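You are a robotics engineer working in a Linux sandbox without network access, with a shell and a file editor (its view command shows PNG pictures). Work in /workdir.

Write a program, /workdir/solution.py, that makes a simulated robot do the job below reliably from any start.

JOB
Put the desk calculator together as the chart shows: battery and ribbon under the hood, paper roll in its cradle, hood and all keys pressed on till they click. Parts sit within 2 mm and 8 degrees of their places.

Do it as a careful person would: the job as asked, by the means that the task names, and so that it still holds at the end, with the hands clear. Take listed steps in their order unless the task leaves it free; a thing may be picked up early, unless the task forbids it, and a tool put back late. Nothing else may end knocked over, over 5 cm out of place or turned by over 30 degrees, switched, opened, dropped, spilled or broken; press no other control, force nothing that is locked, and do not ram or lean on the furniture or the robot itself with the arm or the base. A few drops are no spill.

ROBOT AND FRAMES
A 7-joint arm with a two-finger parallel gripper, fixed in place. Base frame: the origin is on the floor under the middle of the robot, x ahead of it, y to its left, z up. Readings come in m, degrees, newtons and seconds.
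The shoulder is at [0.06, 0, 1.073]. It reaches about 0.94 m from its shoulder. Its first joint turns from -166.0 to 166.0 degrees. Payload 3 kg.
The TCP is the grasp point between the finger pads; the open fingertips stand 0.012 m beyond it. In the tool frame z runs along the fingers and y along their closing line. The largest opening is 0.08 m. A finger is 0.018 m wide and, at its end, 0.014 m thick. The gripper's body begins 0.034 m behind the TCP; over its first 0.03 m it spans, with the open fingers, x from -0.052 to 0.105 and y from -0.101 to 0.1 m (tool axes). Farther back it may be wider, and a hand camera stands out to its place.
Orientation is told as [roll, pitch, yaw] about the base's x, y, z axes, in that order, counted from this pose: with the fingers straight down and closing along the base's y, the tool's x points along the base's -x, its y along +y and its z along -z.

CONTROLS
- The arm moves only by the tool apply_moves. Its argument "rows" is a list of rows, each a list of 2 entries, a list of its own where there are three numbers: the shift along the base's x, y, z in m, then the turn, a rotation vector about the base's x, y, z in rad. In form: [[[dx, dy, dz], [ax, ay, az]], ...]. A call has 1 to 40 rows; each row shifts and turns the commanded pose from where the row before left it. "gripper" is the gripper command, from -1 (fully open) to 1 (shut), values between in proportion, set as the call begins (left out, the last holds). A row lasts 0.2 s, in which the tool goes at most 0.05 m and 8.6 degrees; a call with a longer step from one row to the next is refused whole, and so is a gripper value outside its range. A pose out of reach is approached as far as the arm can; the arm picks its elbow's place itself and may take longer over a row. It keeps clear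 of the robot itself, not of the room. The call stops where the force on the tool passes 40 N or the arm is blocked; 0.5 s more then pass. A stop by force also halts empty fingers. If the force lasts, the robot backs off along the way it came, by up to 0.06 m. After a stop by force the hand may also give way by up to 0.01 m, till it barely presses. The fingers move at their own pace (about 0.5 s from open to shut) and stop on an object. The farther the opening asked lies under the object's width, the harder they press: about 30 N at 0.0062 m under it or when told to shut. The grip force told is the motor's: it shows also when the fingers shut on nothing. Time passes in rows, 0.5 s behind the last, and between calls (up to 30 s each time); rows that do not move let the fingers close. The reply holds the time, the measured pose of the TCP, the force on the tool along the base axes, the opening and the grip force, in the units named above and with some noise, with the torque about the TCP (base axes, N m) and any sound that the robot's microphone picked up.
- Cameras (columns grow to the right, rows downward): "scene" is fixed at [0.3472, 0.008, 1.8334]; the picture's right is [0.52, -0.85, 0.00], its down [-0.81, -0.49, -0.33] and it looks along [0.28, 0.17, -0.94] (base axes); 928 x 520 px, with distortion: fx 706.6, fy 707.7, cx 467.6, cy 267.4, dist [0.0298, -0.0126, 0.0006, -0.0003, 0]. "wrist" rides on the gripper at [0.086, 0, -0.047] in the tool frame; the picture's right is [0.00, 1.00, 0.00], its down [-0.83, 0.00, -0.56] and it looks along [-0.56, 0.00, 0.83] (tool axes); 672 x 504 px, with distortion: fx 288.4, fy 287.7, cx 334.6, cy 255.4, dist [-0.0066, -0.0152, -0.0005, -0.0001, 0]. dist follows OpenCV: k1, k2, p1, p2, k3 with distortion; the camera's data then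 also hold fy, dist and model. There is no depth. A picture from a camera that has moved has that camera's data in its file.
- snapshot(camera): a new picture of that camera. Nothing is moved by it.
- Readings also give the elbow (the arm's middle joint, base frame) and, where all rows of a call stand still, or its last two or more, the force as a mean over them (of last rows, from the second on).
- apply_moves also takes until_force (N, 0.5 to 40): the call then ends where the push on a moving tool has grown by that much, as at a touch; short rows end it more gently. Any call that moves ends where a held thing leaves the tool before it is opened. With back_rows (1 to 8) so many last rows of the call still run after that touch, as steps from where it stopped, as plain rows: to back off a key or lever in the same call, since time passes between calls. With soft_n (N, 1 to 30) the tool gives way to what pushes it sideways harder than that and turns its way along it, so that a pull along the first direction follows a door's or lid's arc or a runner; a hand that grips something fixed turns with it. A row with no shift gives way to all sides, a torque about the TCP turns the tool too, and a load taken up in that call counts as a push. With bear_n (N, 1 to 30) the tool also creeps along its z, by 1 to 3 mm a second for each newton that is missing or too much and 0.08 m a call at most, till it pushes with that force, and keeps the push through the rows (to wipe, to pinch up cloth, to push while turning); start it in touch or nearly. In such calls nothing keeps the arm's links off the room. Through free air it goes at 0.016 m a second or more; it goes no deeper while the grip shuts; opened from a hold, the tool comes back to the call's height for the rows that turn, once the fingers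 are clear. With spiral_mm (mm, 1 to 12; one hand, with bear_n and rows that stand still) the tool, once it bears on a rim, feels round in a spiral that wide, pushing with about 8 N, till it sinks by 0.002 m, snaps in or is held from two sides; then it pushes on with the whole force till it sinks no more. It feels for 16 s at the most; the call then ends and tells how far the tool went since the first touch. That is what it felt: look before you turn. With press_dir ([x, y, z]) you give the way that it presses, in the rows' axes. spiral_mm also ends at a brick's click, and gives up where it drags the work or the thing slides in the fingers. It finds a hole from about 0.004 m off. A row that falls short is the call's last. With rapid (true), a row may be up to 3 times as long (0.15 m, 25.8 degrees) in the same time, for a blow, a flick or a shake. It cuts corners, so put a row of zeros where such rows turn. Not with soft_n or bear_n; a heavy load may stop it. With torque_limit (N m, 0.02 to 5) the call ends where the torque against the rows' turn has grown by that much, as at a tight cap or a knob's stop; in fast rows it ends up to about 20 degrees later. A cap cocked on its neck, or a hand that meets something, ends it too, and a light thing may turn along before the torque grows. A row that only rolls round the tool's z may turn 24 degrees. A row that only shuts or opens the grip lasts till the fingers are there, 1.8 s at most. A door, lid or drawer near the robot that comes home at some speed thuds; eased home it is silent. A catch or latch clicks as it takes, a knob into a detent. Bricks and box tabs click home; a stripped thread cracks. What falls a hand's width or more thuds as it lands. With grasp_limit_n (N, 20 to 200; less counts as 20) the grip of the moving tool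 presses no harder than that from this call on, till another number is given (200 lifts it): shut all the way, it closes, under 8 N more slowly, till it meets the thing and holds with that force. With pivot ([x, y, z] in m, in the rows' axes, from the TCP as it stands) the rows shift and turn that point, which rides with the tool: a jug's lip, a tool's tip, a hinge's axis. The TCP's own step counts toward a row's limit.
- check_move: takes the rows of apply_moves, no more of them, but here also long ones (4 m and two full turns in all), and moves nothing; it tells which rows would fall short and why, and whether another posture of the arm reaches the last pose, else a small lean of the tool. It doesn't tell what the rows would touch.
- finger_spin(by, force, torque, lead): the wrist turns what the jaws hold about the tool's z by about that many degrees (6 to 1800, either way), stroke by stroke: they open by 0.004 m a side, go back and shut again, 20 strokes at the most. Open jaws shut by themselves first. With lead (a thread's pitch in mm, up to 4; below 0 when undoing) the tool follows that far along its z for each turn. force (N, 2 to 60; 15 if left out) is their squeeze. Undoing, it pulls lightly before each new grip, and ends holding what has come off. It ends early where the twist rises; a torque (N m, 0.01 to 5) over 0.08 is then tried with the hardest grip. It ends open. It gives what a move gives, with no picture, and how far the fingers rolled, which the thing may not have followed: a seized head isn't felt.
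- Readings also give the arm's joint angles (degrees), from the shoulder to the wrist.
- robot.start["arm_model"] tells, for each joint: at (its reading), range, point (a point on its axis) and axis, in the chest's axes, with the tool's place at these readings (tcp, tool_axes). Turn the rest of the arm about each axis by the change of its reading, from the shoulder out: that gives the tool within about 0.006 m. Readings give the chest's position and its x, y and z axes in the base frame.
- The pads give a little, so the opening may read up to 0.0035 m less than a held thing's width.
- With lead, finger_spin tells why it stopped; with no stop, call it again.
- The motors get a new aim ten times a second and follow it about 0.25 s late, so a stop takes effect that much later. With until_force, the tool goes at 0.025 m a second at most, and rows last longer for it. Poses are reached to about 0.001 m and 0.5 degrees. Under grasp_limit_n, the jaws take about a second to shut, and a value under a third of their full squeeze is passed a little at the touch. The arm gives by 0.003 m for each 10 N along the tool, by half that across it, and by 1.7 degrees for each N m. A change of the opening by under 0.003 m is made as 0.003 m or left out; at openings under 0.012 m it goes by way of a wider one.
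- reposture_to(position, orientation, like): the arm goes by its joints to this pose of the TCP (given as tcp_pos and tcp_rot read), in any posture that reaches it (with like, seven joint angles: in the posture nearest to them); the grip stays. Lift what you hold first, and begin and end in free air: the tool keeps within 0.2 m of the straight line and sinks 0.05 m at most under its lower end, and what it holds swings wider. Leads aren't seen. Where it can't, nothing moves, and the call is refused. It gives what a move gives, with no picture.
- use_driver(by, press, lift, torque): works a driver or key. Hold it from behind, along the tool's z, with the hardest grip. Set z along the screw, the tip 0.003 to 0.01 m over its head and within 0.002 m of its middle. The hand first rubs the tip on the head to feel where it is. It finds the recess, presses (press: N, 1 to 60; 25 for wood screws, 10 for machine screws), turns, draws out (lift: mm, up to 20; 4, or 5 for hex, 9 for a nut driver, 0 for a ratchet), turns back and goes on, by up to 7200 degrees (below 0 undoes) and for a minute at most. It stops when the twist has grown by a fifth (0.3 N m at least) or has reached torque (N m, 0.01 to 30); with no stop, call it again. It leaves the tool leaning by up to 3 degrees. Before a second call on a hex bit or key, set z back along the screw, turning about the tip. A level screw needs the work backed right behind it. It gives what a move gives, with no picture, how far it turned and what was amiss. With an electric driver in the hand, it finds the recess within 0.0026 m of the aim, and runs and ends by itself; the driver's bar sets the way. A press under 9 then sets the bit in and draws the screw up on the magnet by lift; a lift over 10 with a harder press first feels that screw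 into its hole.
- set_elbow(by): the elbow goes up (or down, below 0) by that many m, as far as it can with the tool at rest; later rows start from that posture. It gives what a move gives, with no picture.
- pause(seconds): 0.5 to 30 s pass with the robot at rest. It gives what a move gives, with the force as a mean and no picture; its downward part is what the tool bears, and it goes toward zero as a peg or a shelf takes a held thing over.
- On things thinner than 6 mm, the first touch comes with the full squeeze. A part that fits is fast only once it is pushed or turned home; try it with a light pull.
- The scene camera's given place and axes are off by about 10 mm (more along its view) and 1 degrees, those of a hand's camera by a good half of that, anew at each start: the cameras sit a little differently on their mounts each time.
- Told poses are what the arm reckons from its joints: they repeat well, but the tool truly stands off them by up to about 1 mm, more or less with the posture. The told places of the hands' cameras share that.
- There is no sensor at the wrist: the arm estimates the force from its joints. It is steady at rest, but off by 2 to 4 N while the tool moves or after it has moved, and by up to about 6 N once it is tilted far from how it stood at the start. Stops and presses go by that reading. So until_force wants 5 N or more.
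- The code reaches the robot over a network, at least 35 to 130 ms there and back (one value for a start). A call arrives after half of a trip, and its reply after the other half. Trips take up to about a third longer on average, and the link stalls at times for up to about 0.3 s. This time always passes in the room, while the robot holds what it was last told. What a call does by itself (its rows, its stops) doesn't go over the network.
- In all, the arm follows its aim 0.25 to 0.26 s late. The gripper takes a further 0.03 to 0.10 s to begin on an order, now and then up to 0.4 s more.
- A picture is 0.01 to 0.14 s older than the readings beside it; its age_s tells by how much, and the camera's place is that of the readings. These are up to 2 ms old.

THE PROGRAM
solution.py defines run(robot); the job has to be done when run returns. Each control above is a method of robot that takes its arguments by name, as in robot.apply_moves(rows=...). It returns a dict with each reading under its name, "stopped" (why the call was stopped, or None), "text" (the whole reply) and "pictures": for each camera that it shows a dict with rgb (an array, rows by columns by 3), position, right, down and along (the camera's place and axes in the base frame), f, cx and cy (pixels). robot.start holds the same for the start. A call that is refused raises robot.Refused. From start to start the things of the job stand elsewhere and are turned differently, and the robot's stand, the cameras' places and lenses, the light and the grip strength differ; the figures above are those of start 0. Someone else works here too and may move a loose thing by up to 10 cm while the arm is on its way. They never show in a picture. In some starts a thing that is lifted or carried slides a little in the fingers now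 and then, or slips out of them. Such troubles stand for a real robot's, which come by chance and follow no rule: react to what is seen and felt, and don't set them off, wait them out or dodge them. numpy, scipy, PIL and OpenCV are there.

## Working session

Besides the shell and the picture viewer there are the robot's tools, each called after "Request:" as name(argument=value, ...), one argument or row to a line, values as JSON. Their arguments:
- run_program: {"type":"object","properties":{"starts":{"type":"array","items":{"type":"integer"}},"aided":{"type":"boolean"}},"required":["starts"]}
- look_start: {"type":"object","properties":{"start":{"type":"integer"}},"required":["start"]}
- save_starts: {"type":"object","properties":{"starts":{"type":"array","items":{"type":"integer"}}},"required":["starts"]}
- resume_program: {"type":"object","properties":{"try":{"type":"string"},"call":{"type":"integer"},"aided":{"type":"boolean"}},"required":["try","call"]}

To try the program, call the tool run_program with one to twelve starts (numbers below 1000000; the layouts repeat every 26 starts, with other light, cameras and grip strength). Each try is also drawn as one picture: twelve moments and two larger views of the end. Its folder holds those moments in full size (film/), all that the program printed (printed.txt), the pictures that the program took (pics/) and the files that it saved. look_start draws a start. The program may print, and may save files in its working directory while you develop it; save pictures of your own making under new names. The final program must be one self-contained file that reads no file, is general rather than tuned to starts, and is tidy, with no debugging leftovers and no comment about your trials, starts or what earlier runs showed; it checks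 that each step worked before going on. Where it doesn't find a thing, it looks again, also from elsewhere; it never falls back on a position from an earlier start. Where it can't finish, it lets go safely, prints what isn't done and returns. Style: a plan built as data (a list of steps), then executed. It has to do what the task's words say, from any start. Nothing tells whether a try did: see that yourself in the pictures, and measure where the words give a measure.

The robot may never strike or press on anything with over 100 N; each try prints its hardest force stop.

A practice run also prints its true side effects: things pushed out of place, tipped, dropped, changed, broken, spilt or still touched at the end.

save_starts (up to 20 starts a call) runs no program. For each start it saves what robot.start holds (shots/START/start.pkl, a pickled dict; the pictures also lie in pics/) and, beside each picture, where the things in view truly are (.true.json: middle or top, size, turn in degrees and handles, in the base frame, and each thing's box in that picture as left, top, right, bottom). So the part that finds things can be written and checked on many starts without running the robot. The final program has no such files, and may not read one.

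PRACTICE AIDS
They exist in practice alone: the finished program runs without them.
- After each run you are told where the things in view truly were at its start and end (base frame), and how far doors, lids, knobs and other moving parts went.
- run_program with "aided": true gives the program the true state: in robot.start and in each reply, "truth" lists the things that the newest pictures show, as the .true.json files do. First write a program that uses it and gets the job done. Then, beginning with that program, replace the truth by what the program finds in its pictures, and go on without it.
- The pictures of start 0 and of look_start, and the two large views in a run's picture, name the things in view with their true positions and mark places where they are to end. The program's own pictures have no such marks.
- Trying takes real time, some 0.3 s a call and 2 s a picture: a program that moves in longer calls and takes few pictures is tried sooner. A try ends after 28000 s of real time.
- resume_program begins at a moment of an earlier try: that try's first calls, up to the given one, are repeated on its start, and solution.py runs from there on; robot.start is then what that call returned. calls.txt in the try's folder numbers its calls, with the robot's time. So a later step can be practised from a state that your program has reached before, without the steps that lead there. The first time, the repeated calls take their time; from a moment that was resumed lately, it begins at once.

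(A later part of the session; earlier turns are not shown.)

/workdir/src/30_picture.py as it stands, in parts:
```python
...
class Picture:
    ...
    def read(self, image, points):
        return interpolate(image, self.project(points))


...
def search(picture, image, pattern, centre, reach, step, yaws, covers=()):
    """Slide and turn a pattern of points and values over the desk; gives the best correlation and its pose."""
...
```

Request:
run_program(
  starts=[19,20,21,22],
  aided=true,
)

```text
start 19: the program ran to its end; ended at 1389 s after 708 calls; force stops 0; side effects: none; picture: runs/018_start19/film.png
truly, at the start (base frame, m): desk calculator middle [0.615, 0.247, 0.813], turned -45.0 degrees; block battery middle [0.837, 0.062, 0.789], turned 20.0 degrees; ribbon cassette middle [0.73, 0.024, 0.789], turned 138.0 degrees; calculator paper roll middle [0.331, 0.459, 0.802], turned -178.0 degrees; seven keycap middle [0.56, 0.419, 0.787], turned -86.0 degrees; eight keycap middle [0.718, 0.078, 0.787], turned -49.0 degrees; nine keycap middle [0.4, 0.427, 0.787], turned -49.0 degrees; clear keycap middle [0.371, 0.36, 0.787], turned 139.0 degrees; four keycap middle [0.699, 0.123, 0.787], turned -43.0 degrees; five keycap middle [0.422, 0.35, 0.787], turned 79.0 degrees; six keycap middle [0.483, 0.367, 0.787], turned 16.0 degrees; subtotal keycap middle [0.741, 0.17, 0.787], turned -31.0 degrees; one keycap middle [0.415, 0.469, 0.787], turned 164.0 degrees; two keycap middle [0.667, 0.076, 0.787], turned 55.0 degrees; three keycap middle [0.49, 0.468, 0.787], turned 29.0 degrees; add keycap middle [0.457, 0.414, 0.787], turned -55.0 degrees
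truly, at the end (base frame, m): desk calculator middle [0.614, 0.247, 0.813], turned -45.0 degrees; block battery middle [0.616, 0.154, 0.825], turned -44.0 degrees; ribbon cassette middle [0.652, 0.192, 0.825], turned -44.0 degrees; calculator paper roll middle [0.707, 0.247, 0.842], turned -45.0 degrees; seven keycap middle [0.559, 0.305, 0.828], turned -44.0 degrees; eight keycap middle [0.579, 0.285, 0.828], turned -45.0 degrees; nine keycap middle [0.599, 0.266, 0.828], turned -45.0 degrees; clear keycap middle [0.619, 0.246, 0.828], turned -44.0 degrees; four keycap middle [0.54, 0.285, 0.828], turned -44.0 degrees; five keycap middle [0.56, 0.265, 0.828], turned -45.0 degrees; six keycap middle [0.579, 0.246, 0.828], turned -46.0 degrees; subtotal keycap middle [0.599, 0.226, 0.828], turned -45.0 degrees; one keycap middle [0.52, 0.265, 0.828], turned -45.0 degrees; two keycap middle [0.54, 0.245, 0.828], turned -42.0 degrees; three keycap middle [0.56, 0.226, 0.828], turned -45.0 degrees; add keycap middle [0.57, 0.196, 0.828], turned -45.0 degrees
fit the battery: test drop
fit the roll: test drop
fit the 1: test drop
fit the ST: test drop
fit the 8: test drop
fit the 6: test drop
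fit the 5: test drop
The calculator is put together.
seated 18 real 1511

start 20: the program ran to its end; ended at 12306 s after 4872 calls; force stops 0; side effects: dc four on the floor; dc two on the floor; picture: runs/018_start20/film.png
truly, at the start (base frame, m): desk calculator middle [0.58, 0.283, 0.813], turned -45.0 degrees; block battery middle [0.643, 0.142, 0.789], turned -48.0 degrees; ribbon cassette middle [0.679, 0.09, 0.789], turned -136.0 degrees; calculator paper roll middle [0.376, 0.569, 0.802], turned 151.0 degrees; seven keycap middle [0.313, 0.44, 0.787], turned -156.0 degrees; eight keycap middle [0.772, 0.228, 0.787], turned 99.0 degrees; nine keycap middle [0.509, 0.418, 0.787], turned -4.0 degrees; clear keycap middle [0.302, 0.496, 0.787], turned 39.0 degrees; four keycap middle [0.631, 0.059, 0.787], turned 137.0 degrees; five keycap middle [0.463, 0.388, 0.787], turned -147.0 degrees; six keycap middle [0.779, -0.045, 0.787], turned -104.0 degrees; subtotal keycap middle [0.734, 0.152, 0.787], turned 151.0 degrees; one keycap middle [0.537, 0.481, 0.787], turned -14.0 degrees; two keycap middle [0.84, -0.074, 0.787], turned 53.0 degrees; three keycap middle [0.393, 0.322, 0.787], turned -41.0 degrees; add keycap middle [0.406, 0.422, 0.787], turned -138.0 degrees
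truly, at the end (base frame, m): desk calculator middle [0.58, 0.283, 0.813], turned -45.0 degrees; block battery middle [0.58, 0.189, 0.825], turned -45.0 degrees; ribbon cassette middle [0.618, 0.227, 0.825], turned -45.0 degrees; calculator paper roll middle [0.673, 0.283, 0.842], turned -45.0 degrees; seven keycap middle [0.525, 0.341, 0.828], turned -45.0 degrees; eight keycap middle [0.545, 0.322, 0.828], turned -45.0 degrees; nine keycap middle [0.565, 0.302, 0.828], turned -45.0 degrees; clear keycap middle [0.585, 0.282, 0.828], turned -44.0 degrees; five keycap middle [0.525, 0.302, 0.828], turned -44.0 degrees; six keycap middle [0.545, 0.282, 0.828], turned -47.0 degrees; subtotal keycap middle [0.565, 0.262, 0.828], turned -45.0 degrees; one keycap middle [0.528, 0.467, 0.789], turned 56.0 degrees; three keycap middle [0.525, 0.262, 0.828], turned -46.0 degrees; add keycap middle [0.535, 0.232, 0.828], turned -45.0 degrees; zero keycap middle [0.476, 0.272, 0.828], turned -45.0 degrees; double zero keycap middle [0.506, 0.242, 0.828], turned -47.0 degrees
fit the battery: test drop
fit the battery: the fingers missed the battery
fit the hood: test drop
fit the roll: test drop
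fit the 1: test drop
solution.py:1698: UserWarning: Gimbal lock detected. Setting third angle to zero since it is not possible to uniquely determine all angles.
  if show: say('     ->',name,show(self,r,*a))
fit the 1: no grip was found from which the 1 can be seated
fit the 1: no grip was found from which the 1 can be seated
fit the 1: no grip was found from which the 1 can be seated
fit the 2: test drop
get clear: parts could not be found
fit the 2: parts could not be found
fit the 2: parts could not be found
fit the 2: parts could not be found
fit the ST: test drop
fit the ST: the fingers met something beside the ST
fit the ST: the fingers met something beside the ST
fit the 7: test drop
fit the 4: test drop
get clear: parts could not be found
fit the 4: parts could not be found
fit the 4: parts could not be found
fit the 4: parts could not be found
fit the 1: no grip was found from which the 1 can be seated
fit the 1: no grip was found from which the 1 can be seated
fit the 1: no grip was found from which the 1 can be seated
fit the 1: no grip was found from which the 1 can be seated
fit the 2: parts could not be found
fit the 2: parts could not be found
fit the 2: parts could not be found
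fit the 2: parts could not be found
fit the 4: parts could not be found
fit the 4: parts could not be found
fit the 4: parts could not be found
fit the 4: parts could not be found
Not done: fit the 1; fit the 2; fit the 4
seated 15 real 13201

start 21: the program ran to its end; ended at 2940 s after 1132 calls; force stops 0; side effects: none; picture: runs/018_start21/film.png
truly, at the start (base frame, m): desk calculator middle [0.403, 0.389, 0.813], turned -45.0 degrees; block battery middle [0.501, 0.171, 0.789], turned -146.0 degrees; ribbon cassette middle [0.646, 0.26, 0.789], turned -179.0 degrees; calculator paper roll middle [0.144, 0.58, 0.802], turned 48.0 degrees; seven keycap middle [0.245, 0.571, 0.787], turned 44.0 degrees; eight keycap middle [0.509, 0.281, 0.787], turned -102.0 degrees; nine keycap middle [0.215, 0.593, 0.787], turned -119.0 degrees; clear keycap middle [0.24, 0.448, 0.787], turned 132.0 degrees; four keycap middle [0.581, 0.294, 0.787], turned 5.0 degrees; five keycap middle [0.206, 0.414, 0.787], turned 3.0 degrees; six keycap middle [0.268, 0.344, 0.787], turned -137.0 degrees; subtotal keycap middle [0.543, 0.229, 0.787], turned -174.0 degrees; one keycap middle [0.203, 0.687, 0.787], turned 47.0 degrees; two keycap middle [0.579, 0.058, 0.787], turned -122.0 degrees; three keycap middle [0.146, 0.512, 0.787], turned -52.0 degrees; add keycap middle [0.325, 0.533, 0.787], turned -74.0 degrees
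truly, at the end (base frame, m): desk calculator middle [0.403, 0.389, 0.813], turned -45.0 degrees; block battery middle [0.403, 0.297, 0.825], turned -45.0 degrees; ribbon cassette middle [0.44, 0.333, 0.825], turned -47.0 degrees; calculator paper roll middle [0.144, 0.58, 0.802], turned 48.0 degrees; seven keycap middle [0.245, 0.571, 0.787], turned 44.0 degrees; eight keycap middle [0.509, 0.281, 0.787], turned -102.0 degrees; nine keycap middle [0.215, 0.593, 0.787], turned -119.0 degrees; clear keycap middle [0.24, 0.448, 0.787], turned 132.0 degrees; four keycap middle [0.581, 0.294, 0.787], turned 5.0 degrees; five keycap middle [0.206, 0.414, 0.787], turned 3.0 degrees; six keycap middle [0.268, 0.344, 0.787], turned -137.0 degrees; subtotal keycap middle [0.543, 0.229, 0.787], turned -174.0 degrees; one keycap middle [0.203, 0.687, 0.787], turned 47.0 degrees; two keycap middle [0.579, 0.058, 0.787], turned -122.0 degrees; three keycap middle [0.146, 0.512, 0.787], turned -52.0 degrees; add keycap middle [0.325, 0.533, 0.787], turned -74.0 degrees
fit the ribbon: test drop
fit the hood: test drop
get clear: parts could not be found
fit the hood: parts could not be found
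fit the hood: parts could not be found
fit the hood: parts could not be found
fit the hood: parts could not be found
fit the hood: parts could not be found
fit the hood: parts could not be found
fit the hood: parts could not be found
Not done: fit the hood; fit the roll; fit the 1; fit the 2; fit the 0; fit the ADD; fit the 00; fit the C; fit the 9; fit the ST; fit the 7; fit the 8; fit the 4; fit the 6; fit the 3; fit the 5; look the calculator over
seated 2 real 3190

start 22: the program ran to its end; ended at 334 s after 247 calls; force stops 0; side effects: none; picture: runs/018_start22/film.png
truly, at the start (base frame, m): desk calculator middle [0.615, 0.318, 0.813], turned -45.0 degrees; block battery middle [0.837, 0.195, 0.789], turned -118.0 degrees; ribbon cassette middle [0.78, 0.035, 0.789], turned -113.0 degrees; calculator paper roll middle [0.452, 0.588, 0.802], turned 136.0 degrees; seven keycap middle [0.394, 0.536, 0.787], turned -3.0 degrees; eight keycap middle [0.769, 0.153, 0.787], turned 107.0 degrees; nine keycap middle [0.492, 0.465, 0.787], turned -40.0 degrees; clear keycap middle [0.568, 0.478, 0.787], turned -155.0 degrees; four keycap middle [0.602, 0.149, 0.787], turned 41.0 degrees; five keycap middle [0.482, 0.391, 0.787], turned -86.0 degrees; six keycap middle [0.693, 0.197, 0.787], turned -74.0 degrees; subtotal keycap middle [0.782, 0.267, 0.787], turned 133.0 degrees; one keycap middle [0.36, 0.492, 0.787], turned -16.0 degrees; two keycap middle [0.649, 0.138, 0.787], turned 5.0 degrees; three keycap middle [0.453, 0.487, 0.787], turned -59.0 degrees; add keycap middle [0.44, 0.421, 0.787], turned -15.0 degrees
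truly, at the end (base frame, m): desk calculator middle [0.615, 0.318, 0.813], turned -45.0 degrees; block battery middle [0.615, 0.226, 0.825], turned -45.0 degrees; ribbon cassette middle [0.723, 0.101, 0.803], turned -108.0 degrees; calculator paper roll middle [0.452, 0.588, 0.802], turned 136.0 degrees; seven keycap middle [0.394, 0.536, 0.787], turned -3.0 degrees; eight keycap middle [0.769, 0.153, 0.787], turned 107.0 degrees; nine keycap middle [0.492, 0.465, 0.787], turned -40.0 degrees; clear keycap middle [0.568, 0.478, 0.787], turned -155.0 degrees; four keycap middle [0.602, 0.149, 0.787], turned 41.0 degrees; five keycap middle [0.482, 0.391, 0.787], turned -86.0 degrees; six keycap middle [0.693, 0.197, 0.787], turned -74.0 degrees; subtotal keycap middle [0.782, 0.267, 0.787], turned 133.0 degrees; one keycap middle [0.36, 0.492, 0.787], turned -16.0 degrees; two keycap middle [0.649, 0.138, 0.787], turned 5.0 degrees; three keycap middle [0.453, 0.487, 0.787], turned -59.0 degrees; add keycap middle [0.44, 0.421, 0.787], turned -15.0 degrees
fit the ribbon: test drop
fit the ribbon: the ribbon could not be made out
fit the ribbon: the ribbon could not be made out
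fit the ribbon: the ribbon could not be made out
fit the ribbon: the ribbon could not be made out
fit the ribbon: the ribbon could not be made out
fit the ribbon: the ribbon could not be made out
fit the ribbon: the ribbon could not be made out
Not done: fit the ribbon; fit the hood; fit the roll; fit the 1; fit the 2; fit the 0; fit the ADD; fit the 00; fit the C; fit the 9; fit the ST; fit the 7; fit the 8; fit the 4; fit the 6; fit the 3; fit the 5; look the calculator over
seated 1 real 421
```

```bash
cd /workdir; grep -v '^   #' runs/018_start22/dev.txt | awk '/DROPPED/{f=1} f' | cut -c1-260 | head -32; grep -n 'look' runs/018_start22/dev.txt | tail -3; tail -5 runs/018_start22/dev.txt | cut -c1-200
```

```text
   DROPPED ribbon
     TROUBLE install:ribbon test drop
 recover real 121
  find:ribbon real 121
     -> notice hood:0.98 8:0.94 ST:0.87 2:0.98 6:0.95
     -> notice hood:1.00 8:0.98 2:0.86 4:0.93
     -> notice ribbon:0.74 hood:0.98 8:0.94 2:0.90 4:0.84 ST:0.81
 install:ribbon real 136
  pick:ribbon real 136
   approach:ribbon real 136
     -> plan_grip ('[0.00 0.00 20.90 | 0.0 0.0 90.0]', True, 41, 4)
     -> notice ribbon:0.66 8:0.98 ST:0.89 hood:1.00
     -> plan_grip ('[0.00 0.00 20.90 | 0.0 0.0 90.0]', True, 41, 4)
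     -> notice ribbon:0.68 8:0.98 hood:1.00
     -> examine ('ribbon', 0.44, '[-0.04 0.20 -0.67 | 0.1 -0.0 0.3]')
     -> examine ('ribbon', 0.18, '[0.01 -1.89 -0.14 | 0.0 -0.0 13.5]')
     -> plan_grip ('[0.00 0.00 20.90 | 0.0 0.0 90.0]', True, 41, 4)
     -> notice ribbon:0.68 8:0.98 hood:1.00
     -> examine ('ribbon', 0.44, '[-0.05 0.17 -0.89 | 0.1 -0.0 0.3]')
     -> examine ('ribbon', 0.25, '[-0.88 -1.78 -0.31 | 0.0 -0.0 4.5]')
     -> plan_grip ('[0.00 0.00 20.90 | 0.0 0.0 90.0]', True, 41, 4)
     -> notice ribbon:0.68 8:0.98 hood:1.00
     -> examine ('ribbon', 0.47, '[-0.18 0.17 -0.93 | 0.1 0.0 0.4]')
     -> examine ('ribbon', 0.23, '[-0.36 -1.11 -0.24 | 0.0 -0.0 3.8]')
     -> plan_grip ('[0.00 0.00 20.90 | 0.0 0.0 90.0]', True, 41, 4)
     -> notice ribbon:0.70 8:0.98 hood:0.98
     -> examine ('ribbon', 0.47, '[0.18 0.10 -0.92 | 0.1 -0.0 0.3]')
     -> examine ('ribbon', 0.22, '[-1.34 -1.15 -0.25 | 0.1 -0.0 4.0]')
     -> plan_grip ('[0.00 0.00 20.90 | 0.0 0.0 90.0]', True, 41, 4)
     -> notice ribbon:0.70 8:0.96 hood:0.98
     -> examine ('ribbon', 0.46, '[0.01 0.13 -0.67 | 0.1 -0.0 0.2]')
     -> examine ('ribbon', 0.25, '[-0.09 -3.92 -0.22 | 0.0 0.0 -0.9]')
487:   #241 look 108
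492:   #243 look 109
495:   #245 look 110
     TROUBLE install:ribbon the ribbon could not be made out
 recover real 420
   #246 t333 n2   [233.80 -76.44 84.14 | -0.1 -3.7 27.3] e(0.4 0.4 -0.0) w41.6 F(0 1 -1) q(20 -12 22)  
 withdraw real 420
   #247 t334 n4 op80  [233.32 -76.79 200.64 | -0.1 -3.8 27.3] e(-0.1 0.2 0.4) w79.8 F(-1 1 -1) q(21 -14 23)  
```

```bash
cd /workdir; grep -v '^   #.* t[0-9]' runs/018_start21/dev.txt | awk '/DROPPED hood/{f=1} f' | cut -c1-260 | head -40; cat dev/v4.py
```

```text
   DROPPED hood
     TROUBLE install:hood test drop
 recover real 204
  find:hood real 204
   #106 look 32
     -> notice 8:0.88 ST:0.89 C:0.98 ADD:0.89 5:0.78 00:0.91 4:0.92 6:0.95
   #108 look 33
     -> notice 6:0.85 8:0.73
   #110 look 34
     -> notice ADD:0.86 5:0.81 C:0.90
   #112 look 35
     -> notice 8:0.81 ST:0.91 5:0.78 C:0.92 ADD:0.79
   track_down:hood real 221
     -> hunt [('0.71', '[388.16 361.79 817.68 | -0.1 5.2 -42.5]'), ('0.52', '[395.21 369.40 817.60 | -0.2 4.9 -42.5]'), ('0.45', '[376.47 348.85 817.59 | 0.2 4.8 -42.4]')]
    study:hood real 230
   #114 look 36
   #116 look 37
   #118 look 38
   #120 look 39
     -> notice ST:0.85 ADD:0.85 8:0.82 C:0.90 5:0.78 4:0.87 6:0.88
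     -> hunt [('0.60', '[387.81 361.88 817.89 | 0.2 5.8 -42.5]'), ('0.39', '[376.08 344.60 820.42 | 0.3 -1.2 -42.6]'), ('0.28', '[393.19 369.49 841.45 | 13.2 86.5 -29.9]')]
     -> study (False, '[388.16 361.79 817.68 | -0.1 5.2 -42.5]', 'None')
    study:hood real 259
   #122 look 40
   #124 look 41
   #126 look 42
   #128 look 43
     -> notice 8:0.83 C:0.89 ADD:0.84 ST:0.89 4:0.88 5:0.77 6:0.91
     -> hunt [('0.61', '[388.09 361.71 817.52 | 0.2 4.7 -42.5]'), ('0.37', '[378.73 346.96 819.77 | 0.1 -2.4 -42.4]'), ('0.27', '[394.21 370.30 840.99 | 11.8 86.3 -31.1]')]
     -> study (False, '[395.21 369.40 817.60 | -0.2 4.9 -42.5]', 'None')
    study:hood real 288
   #130 look 44
   #132 look 45
   #134 look 46
   #136 look 47
     -> notice 8:0.81 C:0.88 ST:0.84 5:0.77 4:0.84 6:0.82
     -> hunt [('0.65', '[387.98 361.69 817.85 | 0.1 4.7 -42.6]'), ('0.43', '[374.07 346.38 817.70 | 0.2 4.2 -42.6]'), ('0.32', '[385.67 361.76 840.70 | 21.6 86.2 -21.8]')]
     -> study (False, '[376.47 348.85 817.59 | 0.2 4.8 -42.4]', 'None')
   survey:hood real 316
   #138 look 48
# v4.py cols scale run:idx,idx ...
exec(open('dev/lib.py').read())
ims=[]
for a in sys.argv[3:]:
    run,idx=a.split(':'); D=load(run,True)
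    for i in eval('['+idx+']'):
        im=D['log'][i]['data']['rgb'].copy(); cv2.putText(im,'%s %d %s'%(run[4:],i,D['log'][i]['tag'][-20:]),(5,20),0,0.7,(0,255,0),2); ims.append(im)
mont(ims,int(sys.argv[1]),'/tmp/a.png',float(sys.argv[2]))
```

```bash
cd /workdir; grep -n 'look' runs/018_start22/dev.txt | sed -n '24,34p'; python3 dev/v4.py 3 0.8 018_start22:24,26,28 018_start21:36,37,39
```

```text
89:   #59 look 23
92:   #61 look 24
107:   #69 look 25
110:   #71 look 26
113:   #73 look 27
120:   #75 look 28
124:   #77 look 29
127:   #79 look 30
132:   #81 look 31
135:   #83 look 32
140:   #85 look 33
```

View /tmp/a.png

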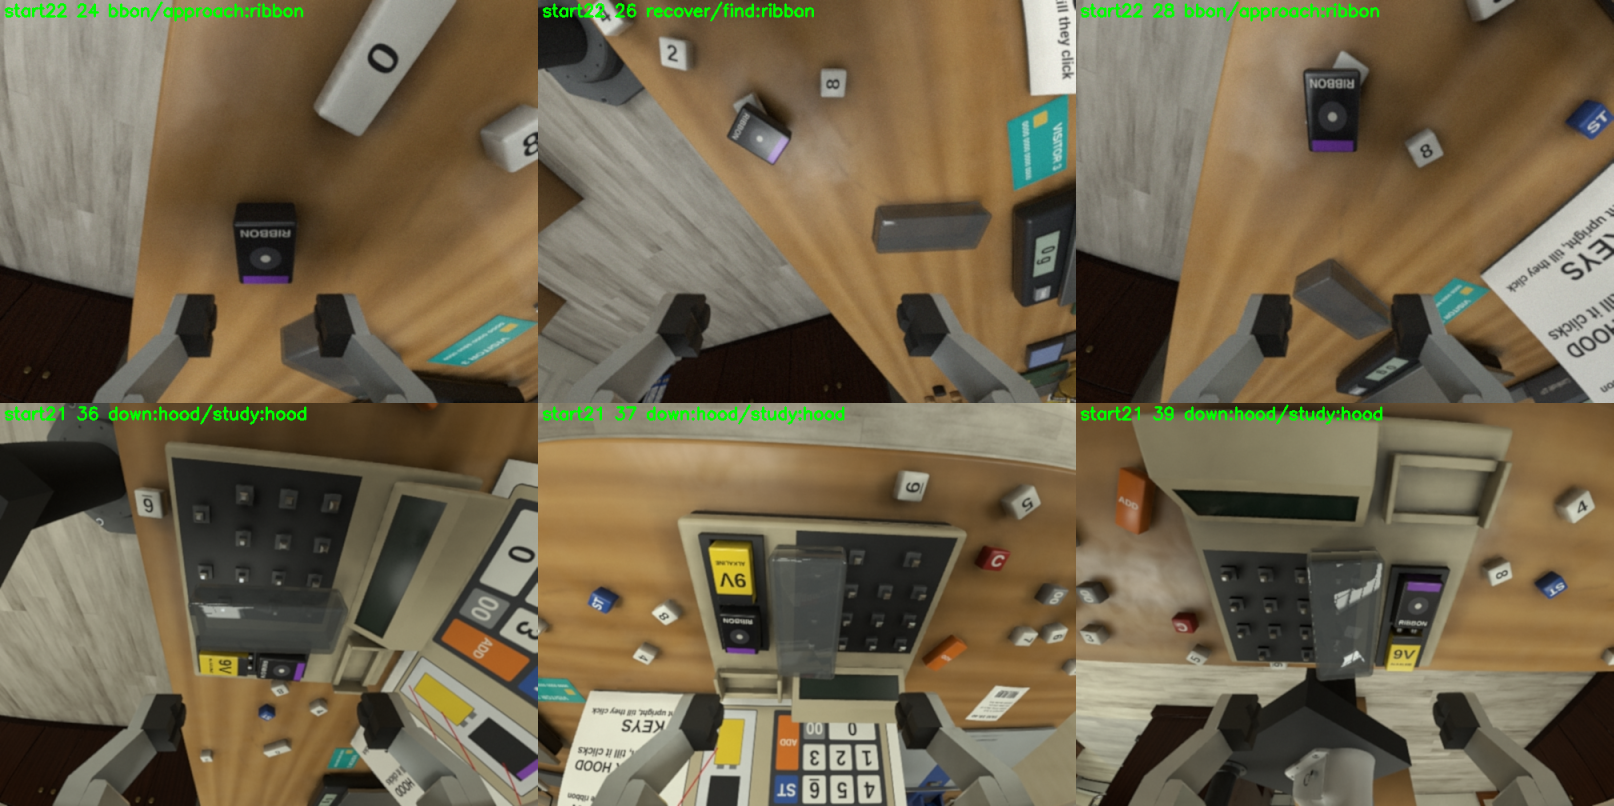

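```bash
cd /workdir; awk '/DROPPED 1/{f=1} f' runs/018_start20/dev.txt | grep -v notice | cut -c1-230 | sed -n '14,75p'; echo; for s in 19 20 21; do grep -B1 -- '-> study' runs/018_start$s/dev.txt | grep hunt | sed "s/.*hunt \[('\([0-9.]*\)'.*/\1/" | head -60 | tr '\n' ' ' | cut -c1-400; echo; done
```

```text
     -> hunt [('0.87', '[503.28 419.89 790.00 | 90.3 -0.3 56.7]'), ('0.63', '[475.28 581.45 793.83 | -174.4 5.6 41.6]'), ('0.56', '[477.17 587.01 790.04 | -88.5 5.6 -47.9]')]
    study:1 real 375
   #195 t344 n35 op80  [-165.37 44.37 109.46 | -0.0 -0.1 0.0] e(0.1 0.1 -0.3) w80.1 F(1 -1 1) q(58 -14 84)  
   #196 look 57
   #197 t347 n14 op80  [-145.70 23.59 109.50 | -0.0 -0.1 88.1] e(0.5 0.0 -0.3) w80.1 F(1 -1 1) q(42 1 0)  
   #198 look 58
   #199 t351 n14 op80  [-124.99 42.91 109.17 | 0.0 -0.4 176.2] e(0.5 0.1 -0.6) w80.1 F(-1 -1 2) q(27 14 -85)  
   #200 look 59
   #201 t354 n15 op80  [-144.66 63.54 109.62 | 0.0 -0.4 -92.1] e(0.0 0.0 -0.1) w80.1 F(-0 -1 0) q(16 29 -167)  
   #202 look 60
     -> hunt [('0.86', '[503.08 419.54 790.29 | 90.6 -0.5 57.5]'), ('0.18', '[519.29 406.29 794.87 | -169.8 3.5 56.0]'), ('0.16', '[492.75 402.84 793.91 | -168.5 0.5 37.2]')]
     -> study (True, '[503.28 419.89 790.00 | 90.3 -0.3 56.7]', '[503.08 419.54 790.29 | 90.6 -0.5 57.5]')
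 install:1 real 401
  pick:1 real 401
   approach:1 real 401
    study:1 real 401
   #203 t369 n38 op80  [-165.30 43.88 110.36 | -0.1 -0.2 -0.5] e(0.1 -0.1 0.4) w80.1 F(0 1 -0) q(60 -16 84)  
   #204 look 61
   #205 t373 n14 op80  [-145.91 23.10 109.81 | -0.1 0.0 88.1] e(0.2 -0.1 -0.2) w80.1 F(0 -1 -0) q(44 -1 -0)  
   #206 look 62
   #207 t376 n14 op80  [-125.41 42.62 109.77 | 0.1 -0.2 176.2] e(-0.0 0.2 -0.2) w80.1 F(-2 -0 -1) q(29 12 -86)  
   #208 look 63
   #209 t380 n15 op80  [-144.52 63.40 109.92 | 0.0 -0.3 -92.0] e(0.1 0.2 -0.0) w80.1 F(0 -1 0) q(17 28 -168)  
   #210 look 64
     -> hunt [('0.85', '[503.11 419.61 790.40 | 90.6 -0.6 57.9]'), ('0.23', '[519.78 406.14 792.71 | -176.6 5.8 55.6]'), ('0.17', '[519.04 436.24 789.53 | 0.6 85.2 -123.4]')]
     -> study (True, '[503.08 419.54 790.29 | 90.6 -0.5 57.5]', '[503.11 419.61 790.40 | 90.6 -0.6 57.9]')
     -> plan_grip ('[0.00 12.82 5.70 | 180.0 -80.0 90.0]', False, 31, 12)
   #211 t408 n37 op31  [-146.34 43.07 56.56 | 0.5 -9.6 12.8] e(0.2 0.2 0.2) w30.9 F(0 -1 0) q(69 -25 74)  
   #212 look 65
     -> fit_part ('[-0.16 -0.22 -0.04 | 0.1 -0.4 0.4]', 0.93, 0.03)
   #213 t409 n1   [-146.26 43.25 43.16 | 0.5 -9.6 12.8] e(0.3 0.4 -0.2) w30.9 F(-1 -1 1) q(68 -24 74)  
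   #214 t411 n7  uf [-146.54 42.65 22.76 | 0.5 -9.6 12.8] e(0.0 -0.1 -0.2) w30.9 F(-0 -1 1) q(67 -23 74)  
   #215 t412 n1 op0  [-146.54 42.65 22.76 | 0.5 -9.6 12.8] e(0.0 -0.2 -0.1) w18.3 F(-0 -1 1) q(67 -23 74)  
     -> pick [0.00 12.66 5.69 | 180.0 -80.0 90.0]False
  set_down real 461
     -> free_place ('[522.19 470.38 789.47 | 90.0 0.0 57.9]', '[522.19 470.38 789.47 | 90.0 0.0 57.9]')
   #216 t414 n8   [-169.05 92.58 34.16 | 0.1 -10.2 12.9] e(0.1 0.3 0.4) w18.3 F(2 -0 1) q(67 -22 76)  
   #217 t416 n8  uf [-168.84 92.20 22.66 | 0.2 -10.2 12.8] e(0.3 -0.0 1.4) w18.3 F(-1 -0 4) q(68 -23 76)  
   #218 t417 n1 op28  [-168.98 92.20 21.46 | -0.3 -10.3 12.9] e(0.2 -0.0 0.1) w28.2 F(0 -1 1) q(68 -23 76)  
   #219 t418 n3   [-169.41 92.42 61.06 | -0.3 -10.3 12.9] e(-0.3 0.1 -0.3) w28.2 F(1 -1 1) q(69 -24 76)  
  pick:1 real 468
   approach:1 real 468
    study:1 real 468
   #220 t420 n5 op80  [-187.87 92.44 109.16 | -0.3 -0.3 1.8] e(-0.0 -0.3 0.0) w79.5 F(0 -1 -0) q(66 -22 80)  
   #221 look 66
   #222 t424 n14 op80  [-167.78 72.23 109.00 | -0.0 -0.1 89.9] e(0.1 -0.5 -0.2) w79.5 F(-1 -1 1) q(51 -7 -3)  
   #223 look 67
   #224 t427 n14 op80  [-147.78 92.53 109.26 | 0.0 0.1 178.3] e(0.1 -0.2 0.1) w79.5 F(0 0 0) q(36 8 -86)  
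   #225 look 68
   #226 t431 n15 op80  [-167.94 112.53 109.02 | -0.2 -0.3 -89.8] e(-0.1 -0.2 -0.1) w79.5 F(1 -2 1) q(24 25 -169)  
   #227 look 69
     -> hunt [('0.81', '[522.96 470.82 790.84 | 90.7 0.7 58.0]'), ('0.20', '[524.40 457.79 791.71 | -75.4 -80.1 126.8]'), ('0.17', '[538.08 482.40 799.44 | 175.9 -5.7 59.0]')]
     -> study (True, '[522.19 470.38 789.47 | 90.0 0.0 57.9]', '[522.96 470.82 790.84 | 90.7 0.7 58.0]')
     -> plan_grip ('[0.00 12.94 7.05 | -90.0 -90.0 0.0]', False, 31, 2)
   #228 t458 n37 op31  [-167.22 93.48 56.86 | -0.6 0.7 12.9] e(0.3 -0.2 0.1) w30.6 F(1 -0 0) q(64 -21 65)  
   #229 look 70
     -> fit_part ('[-0.32 -0.97 0.04 | 0.3 -0.9 1.1]', 0.86, 0.18)
   #230 t459 n1   [-167.64 94.02 43.76 | -0.6 0.7 12.9] e(-0.2 0.4 -0.0) w30.6 F(0 -0 0) q(63 -20 64)  
   #231 t461 n7  uf [-167.43 93.62 23.36 | -0.6 0.7 12.9] e(0.1 0.0 0.0) w30.6 F(1 0 0) q(64 -21 63)  
   #232 t462 n1 op0  [-167.36 93.69 23.46 | -0.6 0.7 12.9] e(0.1 0.1 0.2) w18.3 F(1 0 0) q(64 -21 63)  
     -> pick [-0.00 13.05 7.19 | -90.0 -90.0 0.0]False
  set_down real 520

0.90 0.85 0.82 0.78 0.79 0.85 0.88 0.88 0.90 

0.86 0.85 0.81 0.85 0.89 0.91 0.89 0.89 0.89 0.87 0.88 0.88 0.86 0.87 0.84 0.87 0.52 0.53 0.58 0.64 0.64 0.25 0.62 0.63 0.53 0.65 0.67 0.65 0.60 0.60 0.59 0.67 0.63 0.64 0.55 0.64 0.67 0.63 0.64 0.60 0.58 0.65 0.62 0.17 0.60 0.63 0.55 0.61 0.29 0.61 0.62 0.51 0.65 0.64 0.61 0.28 0.70 0.65 0.62 0.58 

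0.60 0.61 0.65 0.19 0.34 0.34 0.49 0.39 0.17 0.22 0.33 0.28 0.32 0.38 0.45 0.63 0.28 0.23 0.24 0.37 0.41 0.31 0.14 0.28 0.29 0.30 0.48 0.33 0.33 0.65 0.29 0.32 0.33 0.32 0.26 0.31 0.33 0.30 0.24 0.65 0.33 0.36 0.32 0.18 0.61 0.21 0.26 0.31 0.41 
```

```bash
cd /workdir; python3 - <<'E'
import re
L=open('runs/018_start20/dev.txt').read().split('\n')
seen={}
for i,l in enumerate(L):
    if '-> study' in l and 'hunt [(' in L[i-1]:
        m=re.search(r"\('([\d.]+)', '\[([-\d.]+) ([-\d.]+) ([-\d.]+) \| ([^\]]*)\]",L[i-1])
        j=i
        while 'look' not in L[j]: j-=1
        k=j
        while 'study:' not in L[k]: k-=1
        key=(L[k].split()[0],round(float(m[2])/15),round(float(m[3])/15))
        seen.setdefault(key,[]).append((float(m[1]),L[j].split()[-1],m[2],m[3],m[4],m[5]))
for k,v in seen.items(): print(k[0],len(v),min(v)[0],max(v))
E
grep -v '^   #.* t[0-9]' runs/018_start20/dev.txt | awk '/DROPPED ST/{f=1} f' | grep -v 'notice\|look'| cut -c1-200 | head -40
```

```text
study:1 2 0.85 (0.86, '60', '503.08', '419.54', '790.29', '90.6 -0.5 57.5')
study:1 34 0.81 (0.91, '84', '522.63', '471.54', '790.29', '90.1 -0.5 57.6')
study:2 1 0.52 (0.52, '145', '958.07', '110.05', '796.27', '-176.8 -6.4 50.4')
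study:2 1 0.53 (0.53, '149', '897.09', '174.27', '794.74', '-89.5 1.4 -43.7')
study:2 1 0.58 (0.58, '153', '929.29', '153.42', '793.74', '-173.4 5.7 47.5')
study:2 27 0.6 (0.7, '515', '460.51', '584.36', '789.82', '163.3 -79.0 54.5')
study:2 1 0.25 (0.25, '187', '579.09', '226.47', '851.06', '-115.7 2.5 43.4')
study:2 34 0.55 (0.69, '1394', '475.15', '587.75', '787.75', '-85.7 -0.3 129.8')
study:2 3 0.53 (0.6, '348', '495.96', '604.37', '788.42', '-83.2 1.1 130.9')
study:2 5 0.53 (0.59, '535', '487.23', '597.15', '790.14', '-90.4 -3.1 -48.6')
study:2 2 0.17 (0.2, '569', '842.15', '-210.34', '795.45', '-173.6 72.7 52.2')
study:2 1 0.29 (0.29, '439', '559.45', '222.63', '830.92', '170.5 2.8 44.0')
study:2 1 0.51 (0.51, '462', '939.19', '115.32', '790.10', '-83.4 -0.1 -42.9')
study:2 1 0.28 (0.28, '500', '585.27', '252.38', '843.26', '168.7 0.7 44.9')
study:2 1 0.39 (0.39, '592', '983.88', '54.90', '789.91', '-95.6 -0.6 -45.3')
study:ST 4 0.95 (0.98, '631', '839.09', '202.31', '790.32', '88.9 -0.2 110.2')
study:ST 1 0.9 (0.9, '641', '775.88', '166.57', '790.40', '89.7 -0.8 114.0')
study:4 1 0.42 (0.42, '667', '564.99', '262.45', '848.98', '178.7 -4.1 44.8')
study:4 3 0.44 (0.48, '671', '524.93', '223.25', '851.02', '179.6 -6.7 46.2')
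study:4 11 0.35 (0.44, '1969', '562.89', '264.18', '846.68', '177.7 -6.6 45.0')
study:4 17 0.56 (0.69, '1865', '460.65', '583.54', '788.34', '-168.7 -83.2 25.5')
study:4 1 0.56 (0.56, '724', '929.01', '153.52', '793.69', '-173.7 5.5 48.0')
study:4 15 0.59 (0.7, '1877', '476.59', '586.56', '787.39', '81.8 -0.6 -50.9')
study:4 1 0.33 (0.33, '762', '579.08', '277.20', '843.70', '-35.8 -84.6 79.5')
study:4 4 0.38 (0.48, '2026', '568.83', '295.19', '846.82', '175.6 -2.8 44.3')
study:4 18 0.59 (0.68, '1914', '467.47', '575.52', '789.55', '-171.7 83.4 -132.1')
study:4 1 0.56 (0.56, '838', '913.58', '136.55', '793.90', '-173.1 4.3 48.7')
study:4 2 0.57 (0.61, '858', '497.66', '605.97', '790.50', '-93.3 1.5 130.2')
study:4 9 0.59 (0.7, '962', '471.93', '592.52', '786.72', '-5.9 -78.4 43.9')
study:4 5 0.56 (0.64, '908', '475.67', '594.55', '794.57', '174.9 -3.3 41.9')
study:4 1 0.28 (0.28, '987', '572.14', '397.84', '854.55', '-102.6 -5.9 134.9')
study:4 1 0.27 (0.27, '1033', '657.11', '430.98', '793.02', '89.8 -10.7 -133.9')
study:4 3 0.52 (0.58, '1770', '976.38', '94.79', '795.42', '179.4 1.2 39.7')
study:4 1 0.44 (0.44, '1197', '992.30', '59.81', '793.95', '-171.9 5.5 54.5')
study:2 2 0.38 (0.4, '1440', '579.03', '277.25', '843.50', '29.7 85.1 -106.3')
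study:2 5 0.53 (0.57, '1598', '976.40', '92.96', '795.89', '-174.1 -4.2 45.5')
study:2 2 0.44 (0.45, '1364', '526.32', '221.66', '848.50', '-176.7 -6.5 41.8')
study:2 2 0.6 (0.61, '1690', '471.48', '592.61', '787.31', '-2.4 85.7 -138.5')
study:2 1 0.44 (0.44, '1448', '543.28', '244.29', '847.32', '169.0 1.5 44.2')
study:2 1 0.39 (0.39, '1471', '525.52', '262.61', '849.21', '-179.7 -4.2 46.1')
study:2 1 0.43 (0.43, '1497', '573.25', '271.34', '851.63', '-177.5 -9.4 44.7')
study:2 1 0.4 (0.4, '1501', '571.00', '293.96', '848.82', '-178.3 -16.5 45.3')
study:2 1 0.4 (0.4, '1575', '551.46', '276.17', '849.27', '-88.2 0.2 -136.3')
study:2 1 0.57 (0.57, '1698', '591.70', '286.76', '844.40', '-99.9 -0.6 134.4')
study:2 1 0.58 (0.58, '1717', '539.09', '231.82', '842.00', '-85.1 -7.0 131.7')
study:4 2 0.37 (0.4, '1835', '561.75', '267.20', '846.80', '-93.3 -1.5 45.6')
study:4 1 0.57 (0.57, '1778', '950.89', '133.75', '793.88', '-175.0 6.8 41.6')
study:4 1 0.41 (0.41, '1812', '578.42', '278.68', '847.89', '177.3 1.9 43.3')
study:4 3 0.54 (0.56, '2041', '964.92', '89.69', '791.22', '-109.3 -0.0 -50.2')
study:4 1 0.34 (0.34, '1935', '567.76', '394.49', '847.26', '-70.2 -0.4 134.9')
study:4 1 0.45 (0.45, '1984', '507.98', '241.38', '849.24', '-167.8 1.2 43.8')
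   DROPPED ST
     TROUBLE install:ST test drop
 recover real 4568
  find:ST real 4568
   track_down:ST real 4585
     -> hunt [('0.93', '[839.20 202.14 790.73 | -88.4 1.1 -68.9]'), ('0.56', '[577.43 206.91 856.81 | -70.0 -3.7 40.4]'), ('0.56', '[569.60 231.49 853.29 | 178.6 1.5 46.1]')]
    study:ST real 4590
     -> hunt [('0.95', '[838.98 202.25 790.70 | 89.0 -0.1 110.3]'), ('0.38', '[850.28 223.37 790.41 | -84.7 0.1 -45.0]'), ('0.33', '[863.27 223.99 789.44 | -85.1 17.5 -51.2]')]
     -> study (True, '[839.20 202.14 790.73 | -88.4 1.1 -68.9]', '[838.98 202.25 790.70 | 89.0 -0.1 110.3]')
 install:ST real 4615
  pick:ST real 4615
   approach:ST real 4615
    study:ST real 4615
     -> hunt [('0.96', '[839.06 202.24 790.68 | 88.9 0.1 110.5]'), ('0.38', '[851.08 222.98 789.85 | -83.1 0.2 -44.4]'), ('0.27', '[825.76 198.72 791.31 | 43.8 88.7 64.4]')]
     -> study (True, '[838.98 202.25 790.70 | 89.0 -0.1 110.3]', '[839.06 202.24 790.68 | 88.9 0.1 110.5]')
     -> plan_grip ('[0.00 12.82 5.70 | 180.0 -80.0 90.0]', False, 31, 12)
     -> fit_part ('[-0.31 -0.48 0.05 | 0.0 -0.1 1.1]', 1.0, 0.07)
     TROUBLE pick:ST the fingers met something beside the ST
     TROUBLE install:ST the fingers met something beside the ST
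 recover real 4659
 install:ST real 4660
  pick:ST real 4660
   approach:ST real 4660
    study:ST real 4660
     -> hunt [('0.98', '[839.09 202.31 790.32 | 88.9 -0.2 110.2]'), ('0.39', '[863.80 220.07 794.52 | -177.9 -20.3 45.3]'), ('0.24', '[860.20 222.43 789.05 | -88.7 84.7 45.9]')]
     -> study (True, '[839.06 202.24 790.68 | 88.9 0.1 110.5]', '[839.09 202.31 790.32 | 88.9 -0.2 110.2]')
     -> plan_grip ('[0.00 12.20 3.76 | -180.0 65.0 -90.0]', False, 31, 27)
     -> fit_part ('[0.06 0.67 0.18 | 1.2 -0.2 -1.0]', 0.9, 0.73)
     TROUBLE pick:ST the fingers met something beside the ST
     TROUBLE install:ST the fingers met something beside the ST
 recover real 4693
 install:ST real 4694
  pick:ST real 4694
   approach:ST real 4694
    study:ST real 4694
     -> hunt [('0.97', '[839.13 202.27 790.61 | -89.3 0.0 -69.7]'), ('0.40', '[863.16 228.31 796.54 | -179.1 16.6 46.3]'), ('0.35', '[864.68 212.40 789.81 | -82.8 -0.9 -44.8]')]
     -> study (True, '[839.09 202.31 790.32 | 88.9 -0.2 110.2]', '[839.13 202.27 790.61 | -89.3 0.0 -69.7]')
     -> plan_grip ('[-0.00 -12.82 5.70 | 180.0 -80.0 -90.0]', False, 31, 12)
     -> fit_part ('[0.25 0.54 0.33 | 0.4 -0.3 0.6]', 1.0, 0.14)
     -> pick [-0.00 -14.42 6.40 | 180.0 -80.0 -90.0]False
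```

```bash
cd /workdir; awk '/DROPPED ST/{f=1} f' runs/018_start20/dev.txt | grep -B7 'met something' | grep '#' | cut -c1-220 | head -12;  python3 dev/v4.py 3 0.8 018_start20:513,514,630,631,632,637
```

```text
   #1593 t4178 n26 op31  [241.53 131.35 56.24 | -0.1 -11.1 65.7] e(0.2 0.7 -0.0) w31.2 F(-1 -0 -0) q(15 -1 -8)  
   #1594 look 627
   #1595 t4179 n1   [241.73 130.68 43.55 | -0.1 -11.2 65.7] e(0.4 0.1 0.3) w31.2 F(0 1 0) q(15 -1 -8)  
   #1596 t4181 n7  uf [241.02 131.19 28.04 | 0.1 -11.4 65.8] e(-0.3 0.6 5.2) w30.9 F(-1 -0 1) q(15 -1 -8)  TOUCH  7: the force on the tool changed by
   #1606 t4210 n6 op31  [240.89 129.02 54.75 | 0.0 25.8 -114.8] e(0.3 0.1 -0.5) w31.2 F(-1 2 0) q(-3 21 -170)  
   #1607 look 632
   #1608 t4211 n1   [241.02 128.83 41.05 | 0.0 25.7 -114.8] e(0.5 -0.1 -1.2) w31.2 F(-0 1 0) q(-2 21 -170)  
   #1609 t4213 n7  uf [240.52 129.27 24.95 | -0.2 26.0 -114.8] e(-0.0 0.4 3.1) w31.2 F(-2 0 4) q(-2 20 -170)  
```

View /tmp/a.png

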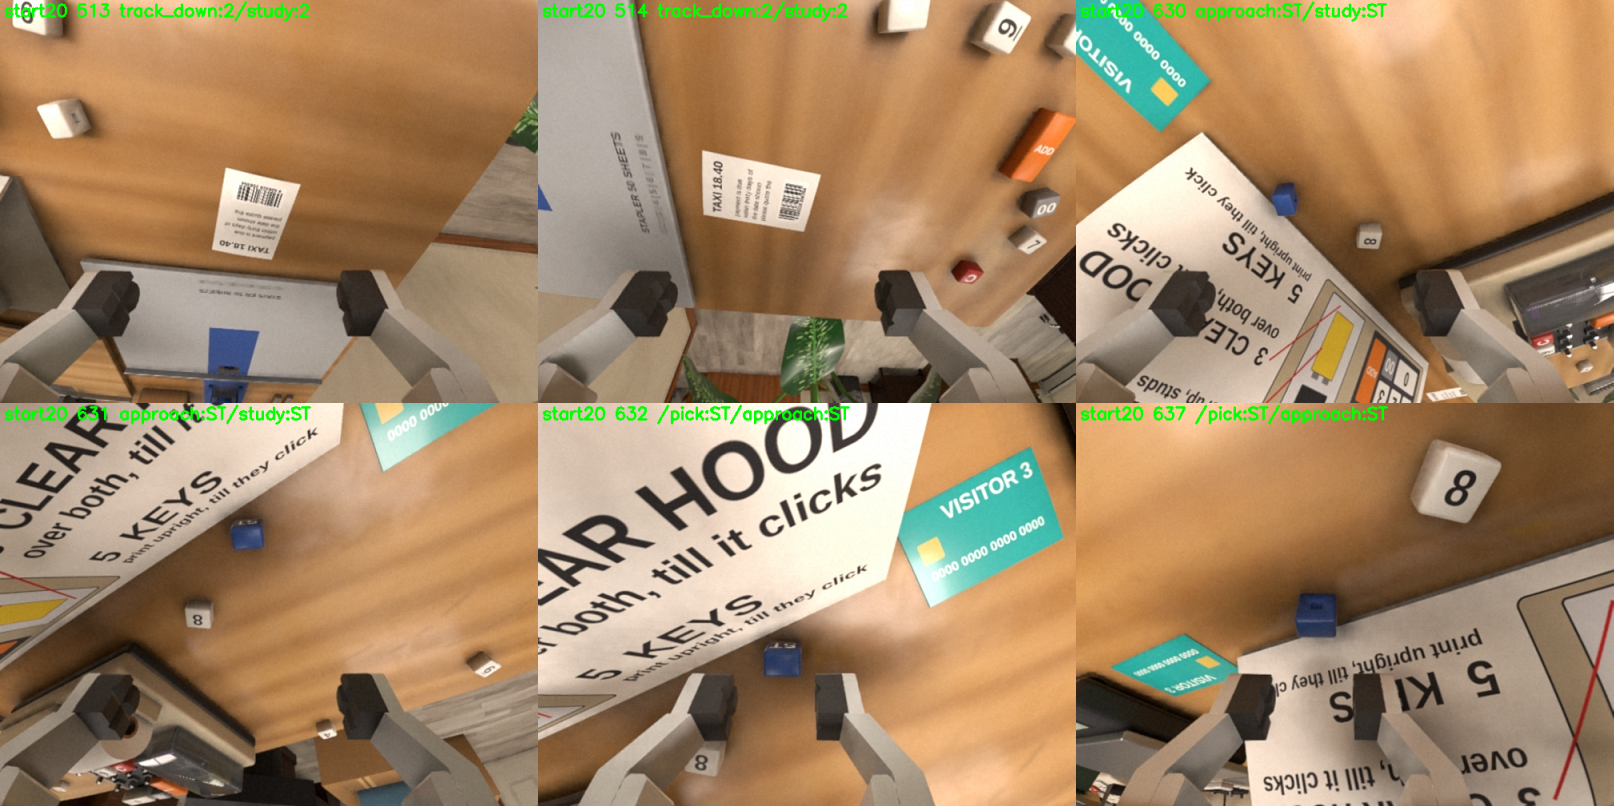

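```bash
cd /workdir; grep -B12 'TROUBLE pick:battery' runs/018_start20/dev.txt | cut -c1-200; for s in 19 20; do grep -A400 'DROPPED' runs/018_start$s/dev.txt | grep 'DROPPED\|-> study\|free_place' | cut -c1-150 | awk '/DROPPED/{n=0} n++<6'; done
```

```text
     -> plan_grip ('[0.00 0.00 20.90 | 0.0 0.0 0.0]', False, 57, 6)
   #63 t98 n11 op57  [184.58 -25.48 121.30 | -0.2 -0.1 -2.2] e(0.1 0.3 0.6) w57.0 F(0 0 1) q(24 -14 54)  
   #64 look 24
     -> notice battery:0.82 8:0.98 4:0.82 ST:0.97
   #65 t101 n5   [124.48 -23.67 54.80 | -0.1 0.0 -2.6] e(0.0 0.5 0.5) w57.0 F(-1 -1 2) q(28 -11 58)  
   #66 look 25
     -> examine ('battery', 0.82, '[0.04 0.02 -0.30 | 0.0 -0.1 0.0]')
     -> examine ('battery', 0.0, '[0.00 0.00 -0.00 | -0.0 0.0 -0.0]')
   #67 t102 n1   [124.05 -23.53 41.20 | -0.1 0.0 -2.6] e(-0.5 0.6 0.2) w57.0 F(-0 -2 2) q(28 -11 58)  
   #68 t104 n7  uf [124.41 -24.02 20.40 | -0.1 0.0 -2.6] e(-0.1 0.1 0.4) w57.0 F(0 0 -0) q(27 -10 57)  
   #69 t106 n1 op0  [124.41 -24.02 20.30 | -0.1 0.0 -2.6] e(-0.1 0.1 0.3) w0.0 F(0 -0 0) q(27 -10 57)  
   #70 t107 n1 op53  [124.41 -24.02 20.30 | -0.1 0.0 -2.6] e(-0.1 0.1 0.3) w53.1 F(0 -0 0) q(27 -10 57)  
     TROUBLE pick:battery the fingers missed the battery
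   DROPPED battery
     -> free_place ('[750.12 25.23 780.26 | 0.0 0.0 167.9]', '[750.12 25.23 780.26 | 0.0 0.0 167.9]')
   DROPPED roll
     -> free_place ('[420.12 475.23 779.97 | 0.0 0.0 159.4]', '[420.12 475.23 779.97 | 0.0 0.0 159.4]')
   DROPPED 1
     -> study (True, '[418.65 409.96 790.23 | -90.0 0.3 43.1]', '[409.04 420.36 790.31 | -90.6 0.5 -136.7]')
     -> study (True, '[409.04 420.36 790.31 | -90.6 0.5 -136.7]', '[408.97 420.48 790.53 | 159.5 89.4 112.8]')
     -> free_place ('[420.12 475.23 783.17 | 0.0 20.0 -16.7]', '[420.12 475.23 779.97 | 0.0 0.0 -16.7]')
     -> study (True, '[424.45 474.17 795.55 | -179.4 -0.0 72.7]', '[424.66 474.24 794.92 | -178.2 -0.5 73.0]')
     -> study (True, '[424.66 474.24 794.92 | -178.2 -0.5 73.0]', '[424.45 474.15 795.02 | -178.1 0.2 73.0]')
   DROPPED ST
     -> study (True, '[750.85 17.69 790.07 | -89.7 0.6 -114.7]', '[750.37 18.06 790.34 | -68.0 -89.0 -137.0]')
     -> study (True, '[750.37 18.06 790.34 | -68.0 -89.0 -137.0]', '[750.13 18.08 790.44 | -65.6 -89.4 -139.6]')
     -> free_place ('[765.12 10.23 783.36 | 0.0 -20.0 -175.0]', '[765.12 10.23 780.16 | 0.0 0.0 -175.0]')
   DROPPED 8
   DROPPED 6
   DROPPED 5
     -> study (True, '[422.41 281.35 790.61 | -88.9 -0.6 -142.7]', '[422.51 281.70 790.21 | -89.3 1.0 -143.0]')
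     -> study (True, '[422.51 281.70 790.21 | -89.3 1.0 -143.0]', '[422.53 281.67 790.22 | -89.3 1.0 -142.9]')
     -> free_place ('[450.12 295.23 785.54 | -35.0 0.0 -142.7]', '[450.12 295.23 780.17 | 0.0 0.0 -142.7]')
   DROPPED battery
   DROPPED hood
   DROPPED roll
   DROPPED 1
     -> study (True, '[503.28 419.89 790.00 | 90.3 -0.3 56.7]', '[503.08 419.54 790.29 | 90.6 -0.5 57.5]')
     -> study (True, '[503.08 419.54 790.29 | 90.6 -0.5 57.5]', '[503.11 419.61 790.40 | 90.6 -0.6 57.9]')
     -> free_place ('[522.19 470.38 789.47 | 90.0 0.0 57.9]', '[522.19 470.38 789.47 | 90.0 0.0 57.9]')
     -> study (True, '[522.19 470.38 789.47 | 90.0 0.0 57.9]', '[522.96 470.82 790.84 | 90.7 0.7 58.0]')
     -> free_place ('[522.19 470.38 789.47 | 90.0 0.0 57.9]', '[522.19 470.38 789.47 | 90.0 0.0 57.9]')
   DROPPED 2
     -> study (False, '[955.90 105.48 792.50 | -86.5 -4.0 -44.2]', 'None')
     -> study (False, '[895.31 172.18 796.11 | -82.0 -0.7 -45.2]', 'None')
     -> study (False, '[906.98 129.27 790.67 | -98.2 6.3 -39.2]', 'None')
     -> study (False, '[465.45 577.34 795.86 | -178.7 -1.4 40.3]', 'None')
     -> study (False, '[459.30 584.94 794.22 | -172.6 -1.7 40.2]', 'None')
   DROPPED ST
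     -> study (True, '[839.20 202.14 790.73 | -88.4 1.1 -68.9]', '[838.98 202.25 790.70 | 89.0 -0.1 110.3]')
     -> study (True, '[838.98 202.25 790.70 | 89.0 -0.1 110.3]', '[839.06 202.24 790.68 | 88.9 0.1 110.5]')
     -> study (True, '[839.06 202.24 790.68 | 88.9 0.1 110.5]', '[839.09 202.31 790.32 | 88.9 -0.2 110.2]')
     -> study (True, '[839.09 202.31 790.32 | 88.9 -0.2 110.2]', '[839.13 202.27 790.61 | -89.3 0.0 -69.7]')
     -> free_place ('[776.56 164.16 789.50 | -90.0 0.0 -69.5]', '[776.56 164.16 789.50 | -90.0 0.0 -69.5]')
   DROPPED 7
   DROPPED 4
     -> study (False, '[570.05 244.98 849.19 | 172.9 6.3 41.8]', 'None')
     -> study (False, '[551.37 224.71 850.50 | 173.5 0.6 45.3]', 'None')
     -> study (False, '[504.11 241.08 848.79 | -177.6 -20.5 43.2]', 'None')
     -> study (False, '[591.19 267.55 843.47 | 172.4 4.7 37.2]', 'None')
     -> study (False, '[459.30 585.09 793.91 | -171.6 -1.4 40.3]', 'None')
```

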